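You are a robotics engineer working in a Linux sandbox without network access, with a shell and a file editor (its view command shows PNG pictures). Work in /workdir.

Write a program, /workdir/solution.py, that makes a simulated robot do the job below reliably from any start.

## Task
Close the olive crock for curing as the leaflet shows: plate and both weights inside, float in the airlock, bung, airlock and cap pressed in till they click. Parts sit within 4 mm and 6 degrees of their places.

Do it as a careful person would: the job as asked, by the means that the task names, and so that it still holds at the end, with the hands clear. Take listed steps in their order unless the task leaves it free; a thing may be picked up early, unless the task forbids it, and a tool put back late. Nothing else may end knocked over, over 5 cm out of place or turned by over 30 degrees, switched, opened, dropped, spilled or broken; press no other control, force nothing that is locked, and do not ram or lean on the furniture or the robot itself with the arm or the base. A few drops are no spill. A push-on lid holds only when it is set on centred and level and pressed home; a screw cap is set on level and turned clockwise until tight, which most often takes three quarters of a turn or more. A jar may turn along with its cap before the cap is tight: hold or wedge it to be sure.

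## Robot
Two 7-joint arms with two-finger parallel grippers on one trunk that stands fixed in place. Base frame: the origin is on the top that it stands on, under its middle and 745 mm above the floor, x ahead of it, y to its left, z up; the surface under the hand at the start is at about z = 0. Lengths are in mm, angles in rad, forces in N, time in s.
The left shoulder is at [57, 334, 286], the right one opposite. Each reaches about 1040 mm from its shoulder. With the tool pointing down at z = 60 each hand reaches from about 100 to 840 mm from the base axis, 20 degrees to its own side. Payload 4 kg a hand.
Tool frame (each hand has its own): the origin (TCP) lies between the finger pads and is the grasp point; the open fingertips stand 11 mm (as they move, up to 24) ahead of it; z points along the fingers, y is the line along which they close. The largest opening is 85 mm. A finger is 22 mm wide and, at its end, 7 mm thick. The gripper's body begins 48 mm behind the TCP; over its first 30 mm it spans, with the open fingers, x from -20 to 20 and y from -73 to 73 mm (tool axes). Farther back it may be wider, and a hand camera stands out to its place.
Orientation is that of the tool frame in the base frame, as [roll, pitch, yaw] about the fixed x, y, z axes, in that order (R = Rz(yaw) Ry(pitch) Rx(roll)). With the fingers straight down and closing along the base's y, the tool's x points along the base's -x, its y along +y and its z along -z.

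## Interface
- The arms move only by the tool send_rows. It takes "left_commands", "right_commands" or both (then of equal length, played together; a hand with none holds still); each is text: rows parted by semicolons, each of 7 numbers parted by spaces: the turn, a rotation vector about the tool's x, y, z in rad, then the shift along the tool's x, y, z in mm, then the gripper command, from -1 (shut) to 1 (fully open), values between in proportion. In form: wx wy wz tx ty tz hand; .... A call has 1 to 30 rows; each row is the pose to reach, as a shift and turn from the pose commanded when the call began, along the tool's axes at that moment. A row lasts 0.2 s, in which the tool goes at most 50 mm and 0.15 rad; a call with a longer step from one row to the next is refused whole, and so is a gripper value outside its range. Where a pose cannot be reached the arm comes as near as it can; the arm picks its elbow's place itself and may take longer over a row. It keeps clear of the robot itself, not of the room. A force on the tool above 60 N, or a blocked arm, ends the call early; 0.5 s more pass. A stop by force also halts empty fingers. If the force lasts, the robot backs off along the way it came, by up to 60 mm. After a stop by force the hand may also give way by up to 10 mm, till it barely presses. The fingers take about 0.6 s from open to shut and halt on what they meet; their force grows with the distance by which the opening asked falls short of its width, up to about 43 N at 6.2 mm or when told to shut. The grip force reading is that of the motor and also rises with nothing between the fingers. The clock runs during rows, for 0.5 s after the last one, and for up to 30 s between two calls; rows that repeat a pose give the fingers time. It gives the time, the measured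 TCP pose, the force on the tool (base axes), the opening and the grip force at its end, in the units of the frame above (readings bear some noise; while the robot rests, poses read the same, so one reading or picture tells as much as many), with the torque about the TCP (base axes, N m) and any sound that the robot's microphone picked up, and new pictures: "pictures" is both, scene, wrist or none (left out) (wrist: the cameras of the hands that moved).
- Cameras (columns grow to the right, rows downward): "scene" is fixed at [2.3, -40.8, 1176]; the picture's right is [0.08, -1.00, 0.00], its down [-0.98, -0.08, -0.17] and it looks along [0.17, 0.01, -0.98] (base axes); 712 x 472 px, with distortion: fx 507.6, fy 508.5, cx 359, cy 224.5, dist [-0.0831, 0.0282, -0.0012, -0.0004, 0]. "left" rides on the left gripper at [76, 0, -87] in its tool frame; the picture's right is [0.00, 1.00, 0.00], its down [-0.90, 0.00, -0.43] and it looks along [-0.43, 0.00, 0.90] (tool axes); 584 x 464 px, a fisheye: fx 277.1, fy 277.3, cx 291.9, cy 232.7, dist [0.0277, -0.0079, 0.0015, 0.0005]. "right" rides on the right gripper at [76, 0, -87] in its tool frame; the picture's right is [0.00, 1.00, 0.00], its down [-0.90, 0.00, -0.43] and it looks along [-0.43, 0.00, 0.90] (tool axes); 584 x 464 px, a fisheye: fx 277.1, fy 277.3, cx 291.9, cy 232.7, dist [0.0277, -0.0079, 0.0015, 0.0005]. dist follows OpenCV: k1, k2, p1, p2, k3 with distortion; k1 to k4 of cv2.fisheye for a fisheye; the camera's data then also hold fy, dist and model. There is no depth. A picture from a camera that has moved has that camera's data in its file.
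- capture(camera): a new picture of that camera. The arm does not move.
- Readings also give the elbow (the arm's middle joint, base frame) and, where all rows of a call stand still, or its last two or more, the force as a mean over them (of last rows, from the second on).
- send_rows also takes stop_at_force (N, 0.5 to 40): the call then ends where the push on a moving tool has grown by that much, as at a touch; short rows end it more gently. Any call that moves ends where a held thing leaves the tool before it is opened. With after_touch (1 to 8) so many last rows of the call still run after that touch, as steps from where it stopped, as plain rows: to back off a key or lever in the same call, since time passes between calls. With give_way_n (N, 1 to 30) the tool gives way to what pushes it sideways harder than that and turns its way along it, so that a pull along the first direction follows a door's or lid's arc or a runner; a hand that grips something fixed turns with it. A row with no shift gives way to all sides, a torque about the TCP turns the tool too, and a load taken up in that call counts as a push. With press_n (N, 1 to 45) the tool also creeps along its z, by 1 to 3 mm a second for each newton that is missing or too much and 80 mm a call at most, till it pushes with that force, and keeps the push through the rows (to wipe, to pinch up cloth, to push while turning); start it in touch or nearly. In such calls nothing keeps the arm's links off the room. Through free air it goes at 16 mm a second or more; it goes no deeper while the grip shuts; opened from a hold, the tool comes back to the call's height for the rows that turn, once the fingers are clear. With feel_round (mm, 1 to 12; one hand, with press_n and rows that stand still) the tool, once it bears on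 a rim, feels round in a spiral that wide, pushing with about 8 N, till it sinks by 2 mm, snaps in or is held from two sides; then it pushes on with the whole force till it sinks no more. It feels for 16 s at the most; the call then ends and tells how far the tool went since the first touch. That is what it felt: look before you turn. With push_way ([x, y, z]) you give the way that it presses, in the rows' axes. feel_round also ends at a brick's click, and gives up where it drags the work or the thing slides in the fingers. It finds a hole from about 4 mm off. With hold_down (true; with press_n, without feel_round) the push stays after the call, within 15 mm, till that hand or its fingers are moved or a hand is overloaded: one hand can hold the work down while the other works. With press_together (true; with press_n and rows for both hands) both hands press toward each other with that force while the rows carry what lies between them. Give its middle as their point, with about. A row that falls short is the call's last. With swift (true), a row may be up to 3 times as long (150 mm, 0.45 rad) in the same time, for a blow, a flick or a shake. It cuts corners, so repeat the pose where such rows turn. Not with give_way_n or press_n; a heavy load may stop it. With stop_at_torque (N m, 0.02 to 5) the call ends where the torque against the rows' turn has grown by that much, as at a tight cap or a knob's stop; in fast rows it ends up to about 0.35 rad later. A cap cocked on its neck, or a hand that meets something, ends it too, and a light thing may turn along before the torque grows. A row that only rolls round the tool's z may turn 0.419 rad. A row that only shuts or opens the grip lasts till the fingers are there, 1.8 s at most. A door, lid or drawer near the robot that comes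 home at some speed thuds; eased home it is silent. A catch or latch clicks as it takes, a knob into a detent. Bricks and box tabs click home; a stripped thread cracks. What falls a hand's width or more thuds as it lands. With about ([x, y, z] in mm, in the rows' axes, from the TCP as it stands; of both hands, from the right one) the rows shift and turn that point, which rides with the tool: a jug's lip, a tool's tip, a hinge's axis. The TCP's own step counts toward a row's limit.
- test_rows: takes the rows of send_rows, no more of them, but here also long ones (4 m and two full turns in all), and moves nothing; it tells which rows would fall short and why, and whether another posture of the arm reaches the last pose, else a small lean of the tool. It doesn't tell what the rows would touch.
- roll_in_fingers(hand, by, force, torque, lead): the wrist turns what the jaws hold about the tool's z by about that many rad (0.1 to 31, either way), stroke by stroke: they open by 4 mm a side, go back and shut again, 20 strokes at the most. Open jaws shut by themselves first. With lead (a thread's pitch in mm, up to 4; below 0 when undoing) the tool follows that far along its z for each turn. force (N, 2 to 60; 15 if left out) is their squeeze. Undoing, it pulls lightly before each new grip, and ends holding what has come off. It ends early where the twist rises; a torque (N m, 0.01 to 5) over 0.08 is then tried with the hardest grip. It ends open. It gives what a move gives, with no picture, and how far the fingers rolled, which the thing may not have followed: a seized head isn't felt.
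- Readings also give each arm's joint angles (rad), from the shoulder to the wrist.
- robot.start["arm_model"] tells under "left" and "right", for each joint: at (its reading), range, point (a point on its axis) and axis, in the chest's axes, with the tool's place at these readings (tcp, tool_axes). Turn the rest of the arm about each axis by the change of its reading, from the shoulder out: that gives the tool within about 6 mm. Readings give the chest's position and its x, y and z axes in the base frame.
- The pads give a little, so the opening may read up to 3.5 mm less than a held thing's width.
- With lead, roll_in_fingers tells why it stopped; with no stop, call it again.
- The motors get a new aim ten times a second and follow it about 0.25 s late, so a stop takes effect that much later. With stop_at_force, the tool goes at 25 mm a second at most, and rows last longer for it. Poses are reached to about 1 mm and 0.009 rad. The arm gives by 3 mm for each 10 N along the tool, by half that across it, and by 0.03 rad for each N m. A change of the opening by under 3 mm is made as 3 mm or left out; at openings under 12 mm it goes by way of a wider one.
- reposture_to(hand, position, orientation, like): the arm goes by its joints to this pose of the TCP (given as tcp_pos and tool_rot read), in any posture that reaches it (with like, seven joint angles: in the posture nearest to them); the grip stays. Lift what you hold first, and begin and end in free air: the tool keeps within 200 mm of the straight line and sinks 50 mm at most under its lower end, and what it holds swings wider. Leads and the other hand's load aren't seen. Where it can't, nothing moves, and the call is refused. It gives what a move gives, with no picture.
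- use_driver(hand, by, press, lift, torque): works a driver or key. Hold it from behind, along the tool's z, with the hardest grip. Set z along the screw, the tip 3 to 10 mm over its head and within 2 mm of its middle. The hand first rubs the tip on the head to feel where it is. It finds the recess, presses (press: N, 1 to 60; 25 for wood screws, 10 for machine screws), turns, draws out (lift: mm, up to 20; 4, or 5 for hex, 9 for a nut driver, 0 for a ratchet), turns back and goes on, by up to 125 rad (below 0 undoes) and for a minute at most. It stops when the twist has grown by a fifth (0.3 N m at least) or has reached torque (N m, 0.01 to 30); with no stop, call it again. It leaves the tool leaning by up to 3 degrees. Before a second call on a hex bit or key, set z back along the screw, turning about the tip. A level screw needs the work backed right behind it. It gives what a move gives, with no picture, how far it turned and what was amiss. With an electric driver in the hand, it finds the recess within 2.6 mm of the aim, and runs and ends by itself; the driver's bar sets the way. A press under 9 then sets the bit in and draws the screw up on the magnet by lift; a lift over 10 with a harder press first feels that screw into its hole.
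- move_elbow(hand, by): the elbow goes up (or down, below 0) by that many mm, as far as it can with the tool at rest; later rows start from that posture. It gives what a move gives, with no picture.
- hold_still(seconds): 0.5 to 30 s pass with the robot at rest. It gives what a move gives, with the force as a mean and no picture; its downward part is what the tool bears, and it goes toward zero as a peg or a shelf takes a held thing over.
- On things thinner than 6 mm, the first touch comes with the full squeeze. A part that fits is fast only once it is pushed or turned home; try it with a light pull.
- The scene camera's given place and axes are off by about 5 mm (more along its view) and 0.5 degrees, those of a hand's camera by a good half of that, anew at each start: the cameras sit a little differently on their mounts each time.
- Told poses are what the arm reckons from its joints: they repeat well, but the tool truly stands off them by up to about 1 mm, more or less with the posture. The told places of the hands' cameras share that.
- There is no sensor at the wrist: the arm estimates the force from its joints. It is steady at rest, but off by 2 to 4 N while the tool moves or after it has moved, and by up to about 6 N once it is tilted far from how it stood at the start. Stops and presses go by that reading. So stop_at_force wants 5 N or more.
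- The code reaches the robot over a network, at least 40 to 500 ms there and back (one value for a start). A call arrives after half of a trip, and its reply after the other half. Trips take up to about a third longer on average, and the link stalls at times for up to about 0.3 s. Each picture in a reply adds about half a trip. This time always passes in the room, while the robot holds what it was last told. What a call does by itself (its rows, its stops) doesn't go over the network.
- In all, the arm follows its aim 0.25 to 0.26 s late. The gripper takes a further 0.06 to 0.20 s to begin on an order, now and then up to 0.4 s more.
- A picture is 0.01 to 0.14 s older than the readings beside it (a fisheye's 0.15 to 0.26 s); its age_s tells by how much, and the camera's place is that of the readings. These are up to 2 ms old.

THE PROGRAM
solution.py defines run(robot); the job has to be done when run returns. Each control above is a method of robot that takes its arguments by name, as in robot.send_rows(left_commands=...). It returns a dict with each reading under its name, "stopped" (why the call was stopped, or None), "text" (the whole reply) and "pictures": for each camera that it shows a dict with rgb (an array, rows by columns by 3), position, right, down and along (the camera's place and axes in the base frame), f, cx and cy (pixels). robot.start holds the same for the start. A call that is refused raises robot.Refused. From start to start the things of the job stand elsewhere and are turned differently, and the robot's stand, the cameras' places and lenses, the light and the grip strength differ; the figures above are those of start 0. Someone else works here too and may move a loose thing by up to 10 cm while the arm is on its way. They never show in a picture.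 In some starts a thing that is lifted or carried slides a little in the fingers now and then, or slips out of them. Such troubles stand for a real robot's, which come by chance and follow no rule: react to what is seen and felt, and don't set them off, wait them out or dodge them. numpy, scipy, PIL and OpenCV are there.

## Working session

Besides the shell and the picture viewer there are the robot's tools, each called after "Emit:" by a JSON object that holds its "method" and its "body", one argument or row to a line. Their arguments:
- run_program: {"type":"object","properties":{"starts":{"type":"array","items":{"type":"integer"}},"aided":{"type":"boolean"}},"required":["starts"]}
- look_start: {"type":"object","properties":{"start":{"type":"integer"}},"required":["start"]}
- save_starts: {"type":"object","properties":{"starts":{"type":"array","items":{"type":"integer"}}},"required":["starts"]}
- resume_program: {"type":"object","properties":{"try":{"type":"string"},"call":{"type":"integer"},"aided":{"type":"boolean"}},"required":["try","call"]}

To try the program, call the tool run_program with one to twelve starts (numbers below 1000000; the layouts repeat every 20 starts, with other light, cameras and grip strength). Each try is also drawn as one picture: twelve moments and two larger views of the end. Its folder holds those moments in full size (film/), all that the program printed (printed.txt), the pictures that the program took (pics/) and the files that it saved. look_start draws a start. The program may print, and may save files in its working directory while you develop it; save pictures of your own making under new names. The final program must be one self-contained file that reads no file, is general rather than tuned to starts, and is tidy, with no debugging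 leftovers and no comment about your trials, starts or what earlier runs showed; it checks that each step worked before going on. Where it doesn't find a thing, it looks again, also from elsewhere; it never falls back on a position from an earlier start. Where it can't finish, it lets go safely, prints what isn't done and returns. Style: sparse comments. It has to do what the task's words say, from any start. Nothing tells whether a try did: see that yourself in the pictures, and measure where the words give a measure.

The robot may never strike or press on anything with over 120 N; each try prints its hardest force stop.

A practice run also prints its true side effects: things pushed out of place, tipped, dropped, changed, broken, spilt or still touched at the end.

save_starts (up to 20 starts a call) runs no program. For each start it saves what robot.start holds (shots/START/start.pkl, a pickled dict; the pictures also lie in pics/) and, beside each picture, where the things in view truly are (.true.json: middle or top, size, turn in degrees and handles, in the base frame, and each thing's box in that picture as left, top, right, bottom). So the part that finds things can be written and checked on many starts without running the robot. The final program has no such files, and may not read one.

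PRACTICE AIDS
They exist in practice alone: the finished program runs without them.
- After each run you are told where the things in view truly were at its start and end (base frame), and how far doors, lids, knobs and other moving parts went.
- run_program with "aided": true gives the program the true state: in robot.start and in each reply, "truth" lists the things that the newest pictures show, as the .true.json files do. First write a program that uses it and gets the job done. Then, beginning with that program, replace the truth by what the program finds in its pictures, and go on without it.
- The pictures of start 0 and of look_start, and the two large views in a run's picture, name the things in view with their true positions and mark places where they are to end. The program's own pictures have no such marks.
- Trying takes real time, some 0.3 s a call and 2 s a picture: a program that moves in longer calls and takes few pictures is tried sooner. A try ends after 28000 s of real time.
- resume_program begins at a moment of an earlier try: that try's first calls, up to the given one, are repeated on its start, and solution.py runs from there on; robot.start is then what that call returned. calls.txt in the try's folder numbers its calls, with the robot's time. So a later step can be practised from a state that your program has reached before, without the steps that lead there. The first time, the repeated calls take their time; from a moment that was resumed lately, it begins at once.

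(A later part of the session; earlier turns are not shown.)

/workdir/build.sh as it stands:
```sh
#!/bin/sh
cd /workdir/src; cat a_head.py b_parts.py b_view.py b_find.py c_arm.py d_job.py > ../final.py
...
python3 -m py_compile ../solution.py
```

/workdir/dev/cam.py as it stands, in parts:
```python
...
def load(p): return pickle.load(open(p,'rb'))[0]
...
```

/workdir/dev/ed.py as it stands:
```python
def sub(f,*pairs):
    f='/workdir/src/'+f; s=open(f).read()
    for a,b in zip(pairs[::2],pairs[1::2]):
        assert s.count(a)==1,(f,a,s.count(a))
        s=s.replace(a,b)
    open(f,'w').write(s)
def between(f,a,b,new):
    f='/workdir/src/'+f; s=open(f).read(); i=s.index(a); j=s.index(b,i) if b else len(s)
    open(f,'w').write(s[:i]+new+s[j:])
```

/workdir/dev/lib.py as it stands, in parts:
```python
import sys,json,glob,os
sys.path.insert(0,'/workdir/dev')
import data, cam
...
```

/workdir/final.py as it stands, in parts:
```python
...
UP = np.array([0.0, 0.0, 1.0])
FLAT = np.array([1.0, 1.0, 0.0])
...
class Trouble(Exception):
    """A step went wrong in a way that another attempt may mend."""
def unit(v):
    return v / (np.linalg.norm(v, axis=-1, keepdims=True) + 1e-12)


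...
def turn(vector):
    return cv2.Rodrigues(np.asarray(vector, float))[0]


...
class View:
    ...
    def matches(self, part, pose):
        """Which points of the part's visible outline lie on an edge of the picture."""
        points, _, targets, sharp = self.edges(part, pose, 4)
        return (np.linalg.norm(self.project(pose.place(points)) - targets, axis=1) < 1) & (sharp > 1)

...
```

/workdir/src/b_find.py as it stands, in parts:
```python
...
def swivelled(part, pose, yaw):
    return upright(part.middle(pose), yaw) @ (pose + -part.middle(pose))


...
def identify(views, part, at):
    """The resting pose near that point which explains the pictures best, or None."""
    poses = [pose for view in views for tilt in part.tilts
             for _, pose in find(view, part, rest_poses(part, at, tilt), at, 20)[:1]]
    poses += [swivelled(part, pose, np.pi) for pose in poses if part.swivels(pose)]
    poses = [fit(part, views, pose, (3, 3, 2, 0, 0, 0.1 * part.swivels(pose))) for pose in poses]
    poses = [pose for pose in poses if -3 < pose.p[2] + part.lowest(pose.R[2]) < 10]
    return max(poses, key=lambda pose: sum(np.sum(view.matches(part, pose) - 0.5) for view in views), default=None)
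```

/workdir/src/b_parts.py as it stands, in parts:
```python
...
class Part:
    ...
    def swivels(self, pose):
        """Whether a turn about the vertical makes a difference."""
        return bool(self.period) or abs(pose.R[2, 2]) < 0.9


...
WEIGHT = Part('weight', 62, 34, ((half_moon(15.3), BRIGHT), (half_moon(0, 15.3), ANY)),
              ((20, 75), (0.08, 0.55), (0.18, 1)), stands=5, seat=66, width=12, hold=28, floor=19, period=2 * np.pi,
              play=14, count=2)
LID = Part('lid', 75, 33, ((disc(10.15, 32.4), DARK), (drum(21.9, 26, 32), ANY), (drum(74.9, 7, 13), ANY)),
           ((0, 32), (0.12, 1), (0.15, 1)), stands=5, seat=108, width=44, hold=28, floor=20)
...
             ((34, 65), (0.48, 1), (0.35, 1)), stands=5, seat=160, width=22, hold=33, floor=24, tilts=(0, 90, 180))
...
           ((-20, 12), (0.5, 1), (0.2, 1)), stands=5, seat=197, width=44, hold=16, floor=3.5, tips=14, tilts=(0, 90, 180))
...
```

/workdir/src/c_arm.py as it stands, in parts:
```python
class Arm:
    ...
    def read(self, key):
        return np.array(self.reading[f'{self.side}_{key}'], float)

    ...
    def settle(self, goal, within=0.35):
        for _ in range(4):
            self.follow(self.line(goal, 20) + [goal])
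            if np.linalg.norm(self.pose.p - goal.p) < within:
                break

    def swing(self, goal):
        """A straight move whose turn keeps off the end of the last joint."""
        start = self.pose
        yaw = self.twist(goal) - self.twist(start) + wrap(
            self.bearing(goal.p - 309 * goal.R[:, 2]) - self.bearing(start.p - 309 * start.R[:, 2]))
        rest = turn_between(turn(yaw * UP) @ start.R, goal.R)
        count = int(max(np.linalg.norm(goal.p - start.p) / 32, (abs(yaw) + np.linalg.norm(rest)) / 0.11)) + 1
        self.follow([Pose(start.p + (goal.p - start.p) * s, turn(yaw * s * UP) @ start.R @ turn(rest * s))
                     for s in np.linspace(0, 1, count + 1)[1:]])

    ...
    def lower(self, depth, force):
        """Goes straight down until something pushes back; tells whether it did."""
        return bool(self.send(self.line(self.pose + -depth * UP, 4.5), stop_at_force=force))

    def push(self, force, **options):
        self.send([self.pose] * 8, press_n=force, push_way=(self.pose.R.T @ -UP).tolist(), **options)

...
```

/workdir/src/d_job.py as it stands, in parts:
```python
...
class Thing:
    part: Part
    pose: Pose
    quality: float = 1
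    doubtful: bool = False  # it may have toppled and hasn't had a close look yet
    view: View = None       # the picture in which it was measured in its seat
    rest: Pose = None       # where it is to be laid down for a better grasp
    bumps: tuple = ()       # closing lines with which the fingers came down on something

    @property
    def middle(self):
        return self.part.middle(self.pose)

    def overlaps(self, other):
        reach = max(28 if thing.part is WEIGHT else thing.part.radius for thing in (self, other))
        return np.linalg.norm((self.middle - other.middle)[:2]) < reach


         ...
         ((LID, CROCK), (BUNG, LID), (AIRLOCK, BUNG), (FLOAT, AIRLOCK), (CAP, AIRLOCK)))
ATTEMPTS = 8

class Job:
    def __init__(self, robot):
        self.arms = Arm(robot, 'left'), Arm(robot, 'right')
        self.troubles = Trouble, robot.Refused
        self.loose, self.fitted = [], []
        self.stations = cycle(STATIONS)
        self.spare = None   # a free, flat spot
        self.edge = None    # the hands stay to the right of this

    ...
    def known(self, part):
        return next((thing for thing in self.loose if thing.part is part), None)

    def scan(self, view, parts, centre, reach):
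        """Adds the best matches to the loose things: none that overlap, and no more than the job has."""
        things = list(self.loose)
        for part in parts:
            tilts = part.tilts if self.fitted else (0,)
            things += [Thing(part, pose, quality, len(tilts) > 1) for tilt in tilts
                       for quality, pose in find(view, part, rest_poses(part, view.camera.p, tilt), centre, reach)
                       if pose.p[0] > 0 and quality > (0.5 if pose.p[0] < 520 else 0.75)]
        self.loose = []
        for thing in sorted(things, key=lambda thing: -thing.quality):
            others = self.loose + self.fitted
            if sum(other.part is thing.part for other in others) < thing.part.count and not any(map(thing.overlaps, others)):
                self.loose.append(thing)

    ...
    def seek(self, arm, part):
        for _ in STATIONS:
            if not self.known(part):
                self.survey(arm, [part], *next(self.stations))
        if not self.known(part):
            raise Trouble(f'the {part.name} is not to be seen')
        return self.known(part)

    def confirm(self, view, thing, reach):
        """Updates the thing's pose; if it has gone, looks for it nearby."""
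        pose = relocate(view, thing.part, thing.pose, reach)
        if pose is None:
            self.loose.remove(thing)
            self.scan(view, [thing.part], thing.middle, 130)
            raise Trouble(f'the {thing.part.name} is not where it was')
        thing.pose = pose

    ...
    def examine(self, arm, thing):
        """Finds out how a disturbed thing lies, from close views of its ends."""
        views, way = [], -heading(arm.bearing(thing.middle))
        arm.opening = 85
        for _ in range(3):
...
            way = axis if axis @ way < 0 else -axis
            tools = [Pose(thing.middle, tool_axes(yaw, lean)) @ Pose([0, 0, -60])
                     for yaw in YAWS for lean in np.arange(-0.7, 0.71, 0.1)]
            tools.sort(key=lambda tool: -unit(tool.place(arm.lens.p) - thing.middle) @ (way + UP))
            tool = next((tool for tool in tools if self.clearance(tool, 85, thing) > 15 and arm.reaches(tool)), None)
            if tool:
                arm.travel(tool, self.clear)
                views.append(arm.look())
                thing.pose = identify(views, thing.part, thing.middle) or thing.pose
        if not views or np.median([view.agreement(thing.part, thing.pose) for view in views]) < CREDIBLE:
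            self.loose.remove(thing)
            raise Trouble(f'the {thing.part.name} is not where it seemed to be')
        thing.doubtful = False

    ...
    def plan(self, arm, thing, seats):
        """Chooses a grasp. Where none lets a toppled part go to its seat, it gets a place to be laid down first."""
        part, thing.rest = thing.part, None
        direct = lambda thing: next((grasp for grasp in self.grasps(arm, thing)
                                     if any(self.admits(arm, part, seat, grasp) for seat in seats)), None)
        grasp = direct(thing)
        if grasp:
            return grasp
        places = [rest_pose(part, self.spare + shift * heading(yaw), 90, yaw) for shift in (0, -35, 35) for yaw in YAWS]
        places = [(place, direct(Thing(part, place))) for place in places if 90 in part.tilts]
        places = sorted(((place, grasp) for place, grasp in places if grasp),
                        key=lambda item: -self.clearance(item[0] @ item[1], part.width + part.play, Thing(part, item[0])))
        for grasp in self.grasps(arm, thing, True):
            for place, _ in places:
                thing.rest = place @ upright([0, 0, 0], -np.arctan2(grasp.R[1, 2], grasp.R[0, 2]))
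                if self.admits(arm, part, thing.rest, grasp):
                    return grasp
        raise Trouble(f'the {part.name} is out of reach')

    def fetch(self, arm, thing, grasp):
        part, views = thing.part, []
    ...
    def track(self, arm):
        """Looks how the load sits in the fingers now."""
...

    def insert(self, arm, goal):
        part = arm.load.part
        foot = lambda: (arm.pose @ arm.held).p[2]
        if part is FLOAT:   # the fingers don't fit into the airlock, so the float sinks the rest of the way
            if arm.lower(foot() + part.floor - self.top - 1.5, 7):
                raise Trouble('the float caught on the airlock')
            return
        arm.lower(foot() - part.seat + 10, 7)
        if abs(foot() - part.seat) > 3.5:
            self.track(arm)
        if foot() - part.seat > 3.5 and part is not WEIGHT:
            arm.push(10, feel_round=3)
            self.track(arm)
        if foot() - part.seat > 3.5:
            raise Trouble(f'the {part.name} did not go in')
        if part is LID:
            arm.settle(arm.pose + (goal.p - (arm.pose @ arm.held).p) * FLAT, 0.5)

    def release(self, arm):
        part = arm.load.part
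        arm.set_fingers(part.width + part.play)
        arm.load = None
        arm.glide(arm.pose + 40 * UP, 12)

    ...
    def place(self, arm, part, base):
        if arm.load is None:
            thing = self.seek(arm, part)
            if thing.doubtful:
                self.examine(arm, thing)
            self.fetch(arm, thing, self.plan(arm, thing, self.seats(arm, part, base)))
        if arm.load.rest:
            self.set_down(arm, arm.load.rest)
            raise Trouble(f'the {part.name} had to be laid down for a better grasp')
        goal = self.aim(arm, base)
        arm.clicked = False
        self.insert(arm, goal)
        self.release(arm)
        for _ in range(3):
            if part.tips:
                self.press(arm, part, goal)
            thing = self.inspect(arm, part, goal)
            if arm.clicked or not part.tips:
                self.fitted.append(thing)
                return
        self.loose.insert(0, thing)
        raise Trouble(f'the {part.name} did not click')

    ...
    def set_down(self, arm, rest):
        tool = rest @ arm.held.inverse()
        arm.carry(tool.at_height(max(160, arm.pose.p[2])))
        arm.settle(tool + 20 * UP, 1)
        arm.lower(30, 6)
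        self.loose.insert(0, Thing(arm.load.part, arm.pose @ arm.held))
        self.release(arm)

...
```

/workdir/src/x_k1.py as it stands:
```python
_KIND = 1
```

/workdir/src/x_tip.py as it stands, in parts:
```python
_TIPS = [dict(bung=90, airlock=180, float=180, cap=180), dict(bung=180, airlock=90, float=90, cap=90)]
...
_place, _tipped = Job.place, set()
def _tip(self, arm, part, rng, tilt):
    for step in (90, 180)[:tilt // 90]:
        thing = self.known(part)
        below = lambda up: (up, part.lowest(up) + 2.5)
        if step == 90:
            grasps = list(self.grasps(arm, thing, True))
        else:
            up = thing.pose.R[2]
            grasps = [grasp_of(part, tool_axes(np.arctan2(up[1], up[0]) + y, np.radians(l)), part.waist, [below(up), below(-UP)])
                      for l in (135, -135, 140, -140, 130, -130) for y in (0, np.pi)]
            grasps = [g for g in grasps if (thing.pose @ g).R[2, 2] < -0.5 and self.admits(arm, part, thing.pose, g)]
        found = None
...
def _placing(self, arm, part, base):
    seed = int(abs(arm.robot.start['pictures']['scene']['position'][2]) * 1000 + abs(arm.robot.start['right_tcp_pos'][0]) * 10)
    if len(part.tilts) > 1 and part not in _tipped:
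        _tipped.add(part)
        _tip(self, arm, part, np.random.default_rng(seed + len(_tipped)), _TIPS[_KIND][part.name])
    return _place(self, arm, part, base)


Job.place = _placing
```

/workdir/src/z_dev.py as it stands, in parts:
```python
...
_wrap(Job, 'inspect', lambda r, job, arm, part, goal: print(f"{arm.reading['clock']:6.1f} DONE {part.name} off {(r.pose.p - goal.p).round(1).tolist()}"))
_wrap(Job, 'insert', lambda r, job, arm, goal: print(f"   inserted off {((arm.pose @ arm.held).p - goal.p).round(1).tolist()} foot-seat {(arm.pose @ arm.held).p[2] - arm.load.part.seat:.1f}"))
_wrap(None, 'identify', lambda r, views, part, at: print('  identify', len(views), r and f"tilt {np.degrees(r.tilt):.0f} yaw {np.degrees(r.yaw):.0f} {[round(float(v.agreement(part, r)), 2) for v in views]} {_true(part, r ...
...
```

```bash
cd /workdir; python3 - <<'E'
import sys; sys.path.insert(0,'/workdir/dev')
from ed import *
sub('b_find.py','view.matches(part, pose) - 0.5','view.matches(part, pose) - 0.35')
sub('c_arm.py','''turn(rest * s))
                     for s in np.linspace(0, 1, count + 1)[1:]])''','''turn(rest * s))
                     for s in np.linspace(0, 1, count + 1)])''')
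sub('d_job.py','''    bumps: tuple = ()       # closing lines with which the fingers came down on something
''','''    bumps: tuple = ()       # closing lines with which the fingers came down on something
    balks: int = 0          # how often it has not gone in with this grasp
''','ATTEMPTS = 8','ATTEMPTS = 12',
'self.loose, self.fitted = [], []','self.loose, self.fitted, self.dismissed = [], [], []',
'if pose.p[0] > 0 and','if pose.p[0] > -15 and',
'''        for thing in sorted(things, key=lambda thing: -thing.quality):''',
'''        for thing in sorted(things, key=lambda thing: 0.3 * sum(map(thing.overlaps, self.dismissed)) - thing.quality):''',
'''    def scan(self''','''    def dismiss(self, thing):
        self.loose.remove(thing)
        self.dismissed.append(thing)

    def scan(self''',
'''            self.loose.remove(thing)
            self.scan(''','''            self.dismiss(thing)
            self.scan(''',
'''            self.loose.remove(thing)
            raise Trouble(f'the {thing.part.name} is not where it seemed''','''            self.dismiss(thing)
            raise Trouble(f'the {thing.part.name} is not where it seemed''',
'''        raise Trouble(f'the {part.name} is out of reach')

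    def fetch''','''        self.dismiss(thing)
        raise Trouble(f'the {part.name} is out of reach')

    def fetch''',
'''            axis = unit(thing.pose.R[:, 2] * FLAT) if thing.part.swivels(thing.pose) else np.cross(way, UP)
''','''            lying = thing.part.swivels(thing.pose)
            axis = unit(thing.pose.R[:, 2] * FLAT) if lying else np.cross(way, UP)
''','''@ (way + UP))''','''@ (way + slope * UP))''',
'''            tools.sort(''','''            slope = 0.45 if lying and views else 1
            tools.sort(''')
between('d_job.py','    def insert(','    def release(','''    def insert(self, arm, goal):
        """Lowers the load into its seat; tells whether it went in."""
        part = arm.load.part
        offset = lambda: (arm.pose @ arm.held).p - goal.p
        if part is FLOAT:   # the fingers don't fit into the airlock, so the float sinks the rest of the way
            return not arm.lower(part.seat + offset()[2] + part.floor - self.top - 1.5, 7)
        arm.lower(offset()[2] + 10, 7)
        if abs(offset()[2]) > 3.5:
            self.track(arm)
        if offset()[2] > 3.5 and part is not WEIGHT:
            arm.push(10, feel_round=3)
            self.track(arm)
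        if part is LID and offset()[2] < 3.5:
            arm.settle(arm.pose + -offset() * FLAT, 0.5)
        return offset()[2] < 3.5

''')
sub('d_job.py','''        if arm.load.rest:
            self.set_down(arm, arm.load.rest)
            raise Trouble(f'the {part.name} had to be laid down for a better grasp')
''','''        if arm.load.rest or arm.load.balks > 1:
            self.set_down(arm, arm.load.rest or arm.load.pose)
            raise Trouble(f'the {part.name} had to be put down for a better grasp')
''','''        self.insert(arm, goal)
''','''        if not self.insert(arm, goal):
            arm.load.balks += 1
            raise Trouble(f'the {part.name} did not go in')
''','''        self.loose.insert(0, Thing(arm.load.part, arm.pose @ arm.held))
''','''        part, pose = arm.load.part, arm.pose @ arm.held
        if arm.load.balks and part in (FLOAT, CAP) and part.swivels(pose):   # lying, their two ends look much alike
            pose = swivelled(part, pose, np.pi)
        self.loose.insert(0, Thing(part, pose))
''')
sub('z_dev.py','''print(f"   inserted off''','''print(f"   inserted {r} off''')
s=open('src/x_tip.py').read()
s=s.replace('''        _tip(self, arm, part, np.random.default_rng(seed + len(_tipped)), _TIPS[_KIND][part.name])
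''','''        try:
            _tip(self, arm, part, np.random.default_rng(seed + len(_tipped)), _TIPS[_KIND][part.name])
        except self.troubles as trouble:
            print('HARNESS', trouble)
            if arm.load:
                arm.load.balks = 2
            else:
                _tipped.remove(part)
            raise
''').replace("thing = self.known(part)\n        below","thing = self.seek(arm, part)\n        thing.doubtful and self.examine(arm, thing)\n        below")
open('src/x_tip.py','w').write(s)
E
./build.sh dev x_tip.py x_k1.py
```

```text
(no output)
```

Emit:
{"method": "run_program", "body": {
  "starts": [53,55,56,57],
  "aided": true
}}

```text
start 53: the program ran to its end; ended at 739 s after 402 calls; force stops 0; side effects: none; picture: runs/021_start53/film.png
truly, at the start (base frame, mm): olive crock middle [341.0, -147.0, 58.0], turned -88.0 degrees; pressing plate middle [271.0, 270.0, 24.0], turned -63.0 degrees; half-moon weight middle [222.0, 128.0, 22.0], turned -93.0 degrees; half-moon weight middle [330.0, 122.0, 22.0], turned 87.0 degrees; crock lid middle [295.0, -403.0, 22.0], turned -90.0 degrees; airlock float middle [293.0, -553.0, 25.0], turned -90.0 degrees; rubber bung middle [222.0, -540.0, 19.0], turned 21.0 degrees; airlock body middle [390.0, -558.0, 38.0], turned -90.0 degrees; airlock cap middle [405.0, -470.0, 13.0], turned -90.0 degrees; olive crock leaflet middle [564.0, -115.0, 133.0], turned -90.0 degrees; airlock tray middle [305.0, -458.0, 11.0], turned -90.0 degrees
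truly, at the end (base frame, mm): olive crock middle [341.0, -147.0, 58.0], turned -88.0 degrees; pressing plate middle [271.0, 270.0, 24.0], turned -63.0 degrees; half-moon weight middle [222.0, 128.0, 22.0], turned -93.0 degrees; half-moon weight middle [330.0, 122.0, 22.0], turned 87.0 degrees; crock lid middle [344.0, -146.0, 125.0], turned -42.0 degrees; airlock float middle [344.0, -145.0, 180.0], turned -121.0 degrees; rubber bung middle [344.0, -146.0, 144.0], turned -27.0 degrees; airlock body middle [344.0, -146.0, 174.0], turned -122.0 degrees; airlock cap middle [344.0, -146.0, 204.0], turned -149.0 degrees; balcony door left sash middle [239.0, 491.0, 362.0], slid to 0.0 (shut 0.0, open 600.0); airlock tray middle [305.0, -458.0, 11.0], turned -90.0 degrees; weights tray middle [287.0, 197.0, 6.0], turned -93.0 degrees
truly, parts that move: balcony door left sash slides from 0 (shut) to 600 (open) mm: 0 at the start, 0 to 0 on the way, 0 at the end
HARNESS no way bung 180
the float did not go in
the float did not go in
the float had to be put down for a better grasp

start 55: the program ran to its end; ended at 963 s after 462 calls; force stops 0; side effects: none; picture: runs/021_start55/film.png
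truly, at the start (base frame, mm): olive crock middle [385.0, -82.0, 58.0], turned 15.0 degrees; pressing plate middle [313.0, 362.0, 24.0], turned -60.0 degrees; half-moon weight middle [274.0, 190.0, 22.0], turned 135.0 degrees; half-moon weight middle [380.0, 219.0, 22.0], turned 90.0 degrees; crock lid middle [345.0, -353.0, 22.0], turned -90.0 degrees; airlock float middle [343.0, -503.0, 25.0], turned -90.0 degrees; rubber bung middle [247.0, -482.0, 19.0], turned 165.0 degrees; airlock body middle [440.0, -508.0, 38.0], turned -90.0 degrees; airlock cap middle [455.0, -420.0, 13.0], turned -90.0 degrees; olive crock leaflet middle [605.0, -73.0, 133.0], turned -90.0 degrees; airlock tray middle [355.0, -408.0, 11.0], turned -90.0 degrees
truly, at the end (base frame, mm): olive crock middle [385.0, -82.0, 58.0], turned 15.0 degrees; pressing plate middle [313.0, 362.0, 24.0], turned -60.0 degrees; half-moon weight middle [274.0, 190.0, 22.0], turned 135.0 degrees; half-moon weight middle [380.0, 219.0, 22.0], turned 90.0 degrees; crock lid middle [385.0, -79.0, 125.0], turned -53.0 degrees; airlock float middle [385.0, -80.0, 180.0], turned 169.0 degrees; rubber bung middle [385.0, -79.0, 144.0], turned -112.0 degrees; airlock body middle [385.0, -79.0, 174.0], turned -143.0 degrees; airlock cap middle [385.0, -79.0, 204.0], turned -160.0 degrees; balcony door left sash middle [289.0, 541.0, 362.0], slid to 0.0 (shut 0.0, open 600.0); weights tray middle [333.0, 291.0, 6.0], turned -90.0 degrees; airlock tray middle [356.0, -408.0, 11.0], turned -90.0 degrees
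truly, parts that move: balcony door left sash slides from 0 (shut) to 600 (open) mm: 0 at the start, 0 to 0 on the way, 0 at the end
 for a better grasp
HARNESS the airlock is not where it was
the airlock is not where it was
HARNESS the airlock is not where it seemed to be
the airlock is not where it seemed to be
HARNESS the airlock is not where it was
the airlock is not where it was
HARNESS the airlock is not where it seemed to be
the airlock is not where it seemed to be
HARNESS the float is not where it was
the float is not where it was
HARNESS the fingers did not get round the float
the fingers did not get round the float

start 56: the program ran to its end; ended at 834 s after 459 calls; force stops 0; side effects: none; picture: runs/021_start56/film.png
truly, at the start (base frame, mm): olive crock middle [375.0, 7.0, 58.0], turned -84.0 degrees; pressing plate middle [323.0, 393.0, 24.0], turned -59.0 degrees; half-moon weight middle [266.0, 228.0, 22.0], turned 34.0 degrees; half-moon weight middle [392.0, 251.0, 22.0], turned 91.0 degrees; crock lid middle [345.0, -303.0, 22.0], turned -90.0 degrees; airlock float middle [343.0, -453.0, 25.0], turned -90.0 degrees; rubber bung middle [128.0, -243.0, 14.0], turned -68.0 degrees; airlock body middle [440.0, -458.0, 38.0], turned -90.0 degrees; airlock cap middle [455.0, -370.0, 13.0], turned -90.0 degrees; olive crock leaflet middle [605.0, -23.0, 133.0], turned -90.0 degrees; airlock tray middle [355.0, -358.0, 11.0], turned -90.0 degrees
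truly, at the end (base frame, mm): olive crock middle [375.0, 7.0, 58.0], turned -84.0 degrees; pressing plate middle [323.0, 393.0, 24.0], turned -59.0 degrees; half-moon weight middle [266.0, 228.0, 22.0], turned 34.0 degrees; half-moon weight middle [392.0, 251.0, 22.0], turned 91.0 degrees; crock lid middle [376.0, 9.0, 125.0], turned -43.0 degrees; airlock float middle [345.0, -304.0, 15.0], turned 158.0 degrees; rubber bung middle [376.0, 9.0, 144.0], turned -163.0 degrees; airlock body middle [376.0, 9.0, 174.0], turned -133.0 degrees; airlock cap middle [455.0, -370.0, 13.0], turned -90.0 degrees; balcony door left sash middle [289.0, 591.0, 362.0], slid to 0.0 (shut 0.0, open 600.0); weights tray middle [344.0, 321.0, 6.0], turned -89.0 degrees; airlock tray middle [355.0, -358.0, 11.0], turned -90.0 degrees
truly, parts that move: balcony door left sash slides from 0 (shut) to 600 (open) mm: 0 at the start, 0 to 0 on the way, 0 at the end
the bung had to be put down for a better grasp
HARNESS the float is not where it was
the float is not where it was
the float has shifted
the float has shifted
the float has shifted
the float has shifted
the float has shifted
the float has shifted
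the float has shifted
the float has shifted
the float has shifted
the float has shifted
the float has shifted
Not fitted: float, cap

start 57: the program ran to its end; ended at 1104 s after 526 calls; force stops 0; side effects: none; picture: runs/021_start57/film.png
truly, at the start (base frame, mm): olive crock middle [400.0, 126.0, 58.0], turned 77.0 degrees; pressing plate middle [307.0, 543.0, 24.0], turned -58.0 degrees; half-moon weight middle [270.0, 398.0, 22.0], turned -88.0 degrees; half-moon weight middle [378.0, 401.0, 22.0], turned 92.0 degrees; crock lid middle [345.0, -153.0, 22.0], turned -90.0 degrees; airlock float middle [343.0, -303.0, 25.0], turned -90.0 degrees; rubber bung middle [90.0, -110.0, 14.0], turned 43.0 degrees; airlock body middle [440.0, -308.0, 38.0], turned -90.0 degrees; airlock cap middle [455.0, -220.0, 13.0], turned -90.0 degrees; airlock tray middle [355.0, -208.0, 11.0], turned -90.0 degrees; olive crock leaflet middle [605.0, 127.0, 133.0], turned -90.0 degrees; weights tray middle [329.0, 472.0, 6.0], turned -88.0 degrees
truly, at the end (base frame, mm): olive crock middle [400.0, 126.0, 58.0], turned 77.0 degrees; pressing plate middle [307.0, 543.0, 24.0], turned -58.0 degrees; half-moon weight middle [270.0, 398.0, 22.0], turned -88.0 degrees; half-moon weight middle [378.0, 401.0, 22.0], turned 92.0 degrees; crock lid middle [402.0, 126.0, 125.0], turned -66.0 degrees; airlock float middle [401.0, 128.0, 180.0], turned 95.0 degrees; rubber bung middle [402.0, 126.0, 144.0], turned 104.0 degrees; airlock body middle [402.0, 126.0, 174.0], turned 75.0 degrees; airlock cap middle [402.0, 126.0, 204.0], turned 68.0 degrees; balcony door left sash middle [289.0, 741.0, 362.0], slid to 0.0 (shut 0.0, open 600.0); weights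 tray middle [329.0, 472.0, 6.0], turned -88.0 degrees; airlock tray middle [355.0, -208.0, 11.0], turned -90.0 degrees
truly, parts that move: balcony door left sash slides from 0 (shut) to 600 (open) mm: 0 at the start, 0 to 0 on the way, 0 at the end
the bung is not where it was
the bung is not where it was
the bung is not where it seemed to be
the bung is not where it seemed to be
the bung is not where it was
the bung had to be put down for a better grasp
```

```bash
cd /workdir; ls; wc -l src/*; cat build.sh; cat src/a_head.py src/b_parts.py
```

```text
__pycache__
build.sh
dev
final.py
pics
runs
shots
solution.py
src
start0
view
   77 src/a_head.py
   82 src/b_find.py
   88 src/b_parts.py
  138 src/b_view.py
  161 src/c_arm.py
  457 src/d_job.py
  239 src/job0.py
  318 src/job1.py
   22 src/parts0.py
   34 src/truth0.py
    1 src/x_k0.py
    1 src/x_k1.py
   45 src/x_lay.py
   58 src/x_tip.py
   70 src/z_dev.py
 1791 total
#!/bin/sh
cd /workdir/src; cat a_head.py b_parts.py b_view.py b_find.py c_arm.py d_job.py > ../final.py
if [ "$1" = final ]; then cp ../final.py ../solution.py; else cat ../final.py z_dev.py $2 $3 > ../solution.py; fi
python3 -m py_compile ../solution.py
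"""Closes the olive crock in the leaflet's order: plate, two weights, lid, bung, airlock, float, cap."""
from contextlib import suppress
from dataclasses import dataclass, replace
from itertools import cycle

import cv2
import numpy as np
from scipy.spatial.transform import Rotation

UP = np.array([0.0, 0.0, 1.0])
FLAT = np.array([1.0, 1.0, 0.0])
FINGERS_DOWN = np.diag([-1.0, 1.0, -1.0])


class Trouble(Exception):
    """A step went wrong in a way that another attempt may mend."""


def unit(v):
    return v / (np.linalg.norm(v, axis=-1, keepdims=True) + 1e-12)


def wrap(angle):
    return (angle + np.pi) % (2 * np.pi) - np.pi


def turn(vector):
    return cv2.Rodrigues(np.asarray(vector, float))[0]


def turn_between(a, b):
    """Rotation vector, in the axes of a, that takes a to b."""
    return Rotation.from_matrix(a.T @ b).as_rotvec()


def heading(angle):
    return np.array([np.cos(angle), np.sin(angle), 0.0])


def tool_axes(yaw, lean=0.0):
    """Fingers down, camera toward -heading(yaw); a lean about the closing line raises the camera."""
    return turn(yaw * UP) @ FINGERS_DOWN @ turn([0, lean, 0])


class Pose:
    def __init__(self, p, R=np.eye(3)):
        self.p, self.R = np.array(p, float), np.array(R, float)

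    def __matmul__(self, other):
        return Pose(self.place(other.p), self.R @ other.R)

    def __add__(self, shift):
        return Pose(self.p + shift, self.R)

    def place(self, points):
        return np.asarray(points) @ self.R.T + self.p

    def inverse(self):
        return Pose(-self.R.T @ self.p, self.R.T)

    def at_height(self, z):
        return Pose(self.p * FLAT + z * UP, self.R)

    def apart(self, other):
        return np.linalg.norm((self.p - other.p)[:2])

    @property
    def yaw(self):
        return np.arctan2(self.R[1, 1], self.R[0, 1]) - np.pi / 2

    @property
    def tilt(self):
        return np.arccos(np.clip(self.R[2, 2], -1, 1))


def upright(p, yaw=0.0):
    return Pose(p, turn(yaw * UP))


def disc(radius, z):
    angles = np.radians(np.arange(0, 360, 5))
    return np.c_[radius * np.cos(angles), radius * np.sin(angles), np.full(len(angles), z)]


def drum(radius, low, high):
    return np.vstack([disc(radius, low), disc(radius, high)])


def slab(length, width, *heights):
    return np.array([(x * length / 2, y * width / 2, z) for x in (-1, 1) for y in (-1, 1) for z in heights])


def half_moon(*heights, radius=61.4, chord=5.3, handle=30.8):
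    angles = np.linspace(np.arcsin(chord / radius), np.pi - np.arcsin(chord / radius), 37)
    return np.array([(radius * np.cos(a), radius * np.sin(a) - handle, z) for a in angles for z in heights])


@dataclass(frozen=True, eq=False)
class Part:
    """A part's frame has its origin at the foot, under the handle's middle; z is up, x runs along a handle."""
    name: str
    radius: float
    height: float
    pieces: tuple       # convex point sets, each with its shade against what surrounds it
    colour: tuple       # ranges of hue, saturation and value
    stands: float = 0   # usual height of the foot when loose
    seat: float = 0     # height of the foot when fitted
    width: float = 0    # between the fingers
    hold: float = 0     # height at which the fingers take it
    floor: float = 0    # height that the fingertips keep above
    period: float = 0   # turn after which it looks the same; 0 if round
    tips: float = 0     # opening at which the fingertips press it till it clicks
    squeeze: float = 0  # opening asked for while it is held
    play: float = 22    # how much wider than the part the fingers open round it
    count: int = 1
    tilts: tuple = (0,)  # at which it can come to rest, in degrees

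    def tinted(self, hsv):
        low, high = np.array(self.colour, np.float32).T
        hsv = np.where(hsv > [330, 2, 2], hsv - 360, hsv)
        return np.all((low <= hsv) & (hsv <= high), -1)

    def lowest(self, up):
        return min((points @ up).min() for points, _ in self.pieces)

    @property
    def waist(self):
        return self.height + self.floor - self.hold - 2.5

    def middle(self, pose):
        return pose.place(self.height / 2 * UP)

    def swivels(self, pose):
        """Whether a turn about the vertical makes a difference."""
        return bool(self.period) or abs(pose.R[2, 2]) < 0.9


BRIGHT, DARK, ANY = 1, -1, 0
HUES = (-30, 330)
CROCK = Part('crock', 75, 115, ((drum(75, 108, 113), ANY),), (HUES, (0, 1), (0, 1)))
OPEN_CROCK = replace(CROCK, pieces=((disc(75, 112.5), ANY), (disc(67, 114), DARK)),
                     colour=((40, 110), (0.25, 1), (0.03, 0.7)))
PLATE = Part('plate', 63.5, 38, ((slab(57.2, 5.7, 37.6), BRIGHT), (drum(63.4, 0, 4.6), BRIGHT)),
             (HUES, (0, 0.32), (0.2, 1)), stands=5, seat=62, width=6, hold=28, floor=16, period=np.pi)
WEIGHT = Part('weight', 62, 34, ((half_moon(15.3), BRIGHT), (half_moon(0, 15.3), ANY)),
              ((20, 75), (0.08, 0.55), (0.18, 1)), stands=5, seat=66, width=12, hold=28, floor=19, period=2 * np.pi,
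              play=14, count=2)
LID = Part('lid', 75, 33, ((disc(10.15, 32.4), DARK), (drum(21.9, 26, 32), ANY), (drum(74.9, 7, 13), ANY)),
           ((0, 32), (0.12, 1), (0.15, 1)), stands=5, seat=108, width=44, hold=28, floor=20)
BUNG = Part('bung', 15, 27, ((disc(4.6, 26.8), DARK), (drum(14.9, 11, 26.8), DARK),
                             (np.vstack([disc(8.5, 0.6), disc(10.1, 11)]), ANY), (disc(3.5, 0), DARK)),
            (HUES, (0, 0.5), (0, 0.33)), stands=2, seat=130, width=30, hold=25, floor=13, tips=6, squeeze=26,
            tilts=(0, 61, 90, 180))
AIRLOCK = Part('airlock', 18, 62, ((disc(15.45, 62), DARK), (disc(18.15, 62), BRIGHT), (drum(18.15, 14.5, 62), BRIGHT),
                                   (drum(4.1, 0, 14.5), BRIGHT)),
               (HUES, (0, 0.42), (0.28, 1)), stands=7, seat=143, width=36, hold=50, floor=38, tips=24, tilts=(0, 90, 180))
FLOAT = Part('float', 11, 40, ((drum(10.5, 0, 38.7), ANY), (disc(8.1, 0), DARK)),
             ((34, 65), (0.48, 1), (0.35, 1)), stands=5, seat=160, width=22, hold=33, floor=24, tilts=(0, 90, 180))
CAP = Part('cap', 22, 15, ((drum(21.4, 0, 13.8), ANY), (disc(18.1, 0), DARK)),
           ((-20, 12), (0.5, 1), (0.2, 1)), stands=5, seat=197, width=44, hold=16, floor=3.5, tips=14, tilts=(0, 90, 180))


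def fingertip(gap):
    """How far the fingertips stand ahead of the TCP at this opening."""
    return 24 - 13 * (gap / 85) ** 2.6
```

```bash
cd /workdir; cat src/b_view.py src/b_find.py
```

```text
def sample(image, pixels):
    pixels = pixels.astype(np.float32)
    return cv2.remap(image, pixels[..., 0], pixels[..., 1], cv2.INTER_LINEAR, borderMode=cv2.BORDER_REPLICATE)


def rim(points, eye):
    """Those points of a convex piece that form its outline as seen from the eye, in order."""
    rays = points - eye
    along = unit(rays.mean(0))
    across = unit(np.cross(along, np.eye(3)[np.abs(along).argmin()]))
    flat = rays @ np.c_[across, np.cross(along, across)] / (rays @ along)[:, None]
    return points[cv2.convexHull(1000 * flat.astype(np.float32), returnPoints=False)[:, 0]]


def walk(corners, step):
    """Evenly spaced points round a closed line, with the way that it runs at each."""
    closed = np.vstack([corners, corners[:1]])
    run = np.r_[0, np.cumsum(np.linalg.norm(np.diff(closed, axis=0), axis=1))]
    at = np.arange(step / 2, run[-1], step)
    point = lambda s: np.stack([np.interp(s % run[-1], run, column) for column in closed.T], 1)
    return point(at), unit(point(at + 0.5) - point(at - 0.5))


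def camera_of(picture):
    return Pose(picture['position'], np.c_[picture['right'], picture['down'], picture['along']])


class View:
    """A hand camera's picture; hidden marks what the hand covers."""

    def __init__(self, picture, mount, tool, gap):
        self.lens, self.mount, self.tool = picture, mount, tool
        self.told = camera_of(picture)
        rgb = cv2.GaussianBlur(picture['rgb'].astype(np.float32) / 255, (0, 0), 0.7)
        self.lab, self.hsv = cv2.cvtColor(rgb, cv2.COLOR_RGB2Lab), cv2.cvtColor(rgb, cv2.COLOR_RGB2HSV)
        self.hidden = np.ones(rgb.shape[:2], np.uint8)
        cv2.circle(self.hidden, (int(picture['cx']), int(picture['cy'])), int(picture['f']), 0, -1)
        cv2.rectangle(self.hidden, (0, 0), rgb.shape[1::-1], 1, 7)
        tip = fingertip(gap)
        for side in (-1, 1):
            joints = [(11, gap / 2, gap / 2 + 8, tip), (11, gap / 2, gap / 2 + 14, tip - 22),
                      (14, gap / 2, gap / 2 + 22, tip - 42), (20, 0.4 * gap, gap / 2 + 30, tip - 52), (22, 0, 76, -64)]
            for pair in zip(joints, joints[1:]):
                self.cover(self.hidden, tool.place([(x, side * y, z) for wide, *span, z in pair
                                                    for x in (-wide, wide) for y in span]))
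        self.cover(self.hidden, tool.place(slab(76, 150, -48, -70) * [0.6, 1, 1]))

    @property
    def camera(self):
        return self.told @ self.mount

    def project(self, points):
        x, y, z = np.moveaxis(self.camera.inverse().place(points), -1, 0)
        aside = np.hypot(x, y) + 1e-9
        angle = np.minimum(np.arctan2(aside, z), 1.6)
        scale = angle * np.polyval([*self.lens['dist'][::-1], 1], angle ** 2) / aside
        return np.stack([x * scale * self.lens['f'] + self.lens['cx'], y * scale * self.lens['fy'] + self.lens['cy']], -1)

    def cover(self, mask, points):
        line = np.round(self.project(walk(rim(points, self.camera.p), 4)[0])).astype(np.int32)
        cv2.fillPoly(mask, [line], 1)
        cv2.polylines(mask, [line], True, 1, 4)

    def hide(self, part, pose):
        for points, _ in part.pieces:
            self.cover(self.hidden, pose.place(points))

    def outline(self, part, pose, masked=True):
        """The part's visible edge points, the ways that its edges run there, and their shades."""
        eye = pose.inverse().place(self.camera.p)
        hidden, found = self.hidden * masked, []
        for piece, shade in sorted(part.pieces, key=lambda piece: abs(piece[0][:, 2].mean() - eye[2])):
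            points, ways = walk(rim(piece, eye), max(np.linalg.norm(eye) / 130, part.radius / 30))
            free = sample(hidden, self.project(pose.place(points))[None])[0] == 0
            found.append(np.c_[points, ways, np.full(len(points), shade)][free])
            if np.ptp(piece[:, 2]):
                self.cover(hidden, pose.place(piece))
        found = np.vstack(found)
        return found[:, :3], found[:, 3:6], found[:, 6]

    def edges(self, part, pose, reach):
        """For each edge point of the part: the nearby edge in the picture, and how sharp it is."""
        points, ways, shades = self.outline(part, pose)
        pixels, steps = self.project(pose.place(points)), np.arange(-reach - 1, reach + 1.1, 0.5)
        normals = unit(self.project(pose.place(points + 0.5 * ways)) - pixels)[:, ::-1] * [1, -1]
        if not len(points):
            return points, normals, pixels, shades
        strip = pixels[:, None] + steps[:, None] * normals[:, None]
        colours = sum(sample(self.lab, strip + side * normals[:, None, ::-1] * [1, -1]) for side in (-1.2, 0, 1.2)) / 3
        change, steps = colours[:, :-2] - colours[:, 2:], steps[1:-1]
        sharp = np.linalg.norm(change, axis=2) * (change[..., 0] * shades[:, None] >= 0)
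        peaks = sharp[:, 1:-1] * (sharp[:, 1:-1] >= np.maximum(sharp[:, :-2], sharp[:, 2:]))
        best = 1 + np.argmax(peaks * np.exp(-(steps[1:-1] / reach) ** 2), axis=1)
        before, at, after = (sharp[np.arange(len(best)), best + k] for k in (-1, 0, 1))
        offset = steps[best] + np.clip(0.25 * (after - before) / np.maximum(2 * at - before - after, 1e-6), -0.25, 0.25)
        return points, normals, pixels + offset[:, None] * normals, at * (at >= np.maximum(before, after))

    def matches(self, part, pose):
        """Which points of the part's visible outline lie on an edge of the picture."""
        points, _, targets, sharp = self.edges(part, pose, 4)
        return (np.linalg.norm(self.project(pose.place(points)) - targets, axis=1) < 1) & (sharp > 1)

    def agreement(self, part, pose):
        matches = self.matches(part, pose)
        return matches.sum() / (len(matches) + 5)


def fit(part, views, guess, spread, axes=np.eye(3), mount_spread=(0,) * 6, reaches=(5, 3, 2, 2), seeds=None):
    """Moves the part's model, and the camera's mount if it is free, till the outlines lie on the pictures' edges."""
    spread = np.r_[spread, mount_spread].astype(float)
    basis = np.diag(spread)[spread > 0]
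    x = np.zeros(len(basis))

    def moved(x):
        step = x @ basis
        for view in views if any(mount_spread) else ():
            view.mount = Pose(step[6:9], turn(step[9:]))
        return Pose(guess.p + axes @ step[:3], turn(axes @ step[3:6]) @ guess.R)

    def misses(x):
        pose = moved(x)
        return np.concatenate([np.sum((view.project(pose.place(points)) - targets) * normals, 1)
                               for view, (points, normals, targets, _) in zip(views, edges)])

    for reach in reaches:
        edges = [view.edges(part, pose, reach) for view, pose in zip(views, seeds or [moved(x)] * len(views))]
        seeds = None
        trust = np.concatenate([sharp ** 2 / (sharp ** 2 + 4) * 150 / (len(sharp) + 20) for *_, sharp in edges])
        miss = misses(x)
        slope = np.stack([(misses(x + 0.01 * axis) - miss) / 0.01 for axis in np.eye(len(x))], 1)
        step = np.zeros(len(x))
        for width in (10 * reach, reach, reach / 2, reach / 4, reach / 4):
            weight = trust / (1 + ((miss + slope @ step) / width) ** 2) ** 2
            step = -np.linalg.solve(slope.T * weight @ slope + np.eye(len(x)), slope.T * weight @ miss + x)
        x += step
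    return moved(x)


CREDIBLE = 0.42


def vote(view, part, poses, centre, reach):
    """Slides each pose's outline over the level square round the centre; gives the best places with their scores."""
    eye = view.camera.p
    outlines = [view.outline(part, pose, False)[:2] for pose in poses]
    level = np.median(poses[0].place(outlines[0][0])[:, 2])
    flat = lambda points: (eye + (points - eye) * ((level - eye[2]) / (points[:, 2] - eye[2]))[:, None])[:, :2]
    cell = max(np.linalg.norm(eye - poses[0].p) / 330, (reach + part.radius) / 260)
    middle = part.middle(poses[0])[:2]
    size = int(max(np.abs(flat(pose.place(o[0])) - middle).max() for o, pose in zip(outlines, poses)) / cell) + 3
    steps = cell * np.arange(-int(reach / cell) - size, int(reach / cell) + size + 1)
    ground = np.stack([*np.meshgrid(centre[0] + steps, centre[1] + steps), np.full((len(steps),) * 2, level)], -1)
    pixels = view.project(ground)
    seen = sample(view.hidden, pixels) == 0
    dx, dy = (cv2.Sobel(sample(view.lab, pixels), cv2.CV_32F, k, 1 - k, scale=1 / 8) for k in (1, 0))
    grain = ((dx + 1j * dy) ** 2).sum(2) / ((dx ** 2 + dy ** 2).sum(2) + 3) * seen
    tinted = (part.tinted(sample(view.hsv, pixels)) & seen).astype(np.float32)
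    slide = lambda image, kernel: cv2.filter2D(np.float32(image), -1, np.float32(kernel))[size:-size, size:-size]
    scores = []
    for (points, ways), pose in zip(outlines, poses):
        spots = flat(pose.place(points))
        ways = unit(flat(pose.place(points + ways)) - spots)
        spots = np.round((spots - middle) / cell).astype(np.int32) + size
        edge, face = np.zeros((2 * size + 1,) * 2, complex), np.zeros((2 * size + 1,) * 2, np.uint8)
        np.add.at(edge, (spots[:, 1], spots[:, 0]), -(ways @ [1, 1j]) ** 2 / len(spots))
        cv2.fillConvexPoly(face, cv2.convexHull(spots), 1)
        shown = np.maximum(slide(seen, face / face.sum()), 0.4)
        scores.append((slide(grain.real, edge.real) + slide(grain.imag, edge.imag)) / shown
                      * np.clip(slide(tinted, face / face.sum()) / shown / 0.4, 0, 1))
    best, which = np.max(scores, 0), np.argmax(scores, 0)
    peaks = np.argwhere((best == cv2.dilate(best, np.ones((size | 1,) * 2))) & (best > 0.12))
    found = [(best[i, j], poses[which[i, j]] + [*(ground[i + size, j + size, :2] - middle), 0]) for i, j in peaks]
    return sorted(found, key=lambda item: -item[0])


def find(view, part, poses, centre, reach, rise=3):
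    """The part's poses near the centre that the picture bears out, with their qualities, the best first."""
    found = []
    for score, rough in vote(view, part, poses, centre, reach)[:4 if reach > 30 else 2]:
        if reach > 30 and score > 0.25:
            there = [pose + (part.middle(rough) - part.middle(pose)) for pose in poses]
            score, rough = (vote(view, part, there, part.middle(rough), 8) + [(score, rough)])[0]
        pose = fit(part, [view], rough, (3, 3, rise, 0, 0, 0.1 * part.swivels(rough)))
        found.append(((view.agreement(part, pose) + score) / 2, pose))
    return sorted((item for item in found if item[0] > CREDIBLE), key=lambda item: -item[0])


def rest_pose(part, at, tilt, yaw):
    """The part at rest with its middle over that point, tipped toward heading(yaw)."""
    R = turn([0, np.radians(tilt), 0])
    level = 3 - part.lowest(R[2]) if tilt else part.stands
    return upright(at * FLAT, yaw) @ Pose([-R[0, 2] * part.height / 2, 0, level], R)


def rest_poses(part, at, tilt):
    yaws = np.arange(0, 2 * np.pi, 0.2) if tilt % 180 else np.arange(0, part.period or 0.1, 0.13)
    return [rest_pose(part, at, tilt, yaw) for yaw in yaws]


def swivelled(part, pose, yaw):
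    return upright(part.middle(pose), yaw) @ (pose + -part.middle(pose))


def relocate(view, part, pose, reach, rise=2.5, swivel=0.1):
    """The part's pose near where it is expected, or None."""
    swivel *= part.swivels(pose)
    found = find(view, part, [swivelled(part, pose, yaw) for yaw in {-swivel, 0, swivel}], part.middle(pose), reach, rise)
    return found[0][1] if found else None


def identify(views, part, at):
    """The resting pose near that point which explains the pictures best, or None."""
    poses = [pose for view in views for tilt in part.tilts
             for _, pose in find(view, part, rest_poses(part, at, tilt), at, 20)[:1]]
    poses += [swivelled(part, pose, np.pi) for pose in poses if part.swivels(pose)]
    poses = [fit(part, views, pose, (3, 3, 2, 0, 0, 0.1 * part.swivels(pose))) for pose in poses]
    poses = [pose for pose in poses if -3 < pose.p[2] + part.lowest(pose.R[2]) < 10]
    return max(poses, key=lambda pose: sum(np.sum(view.matches(part, pose) - 0.35) for view in views), default=None)
```

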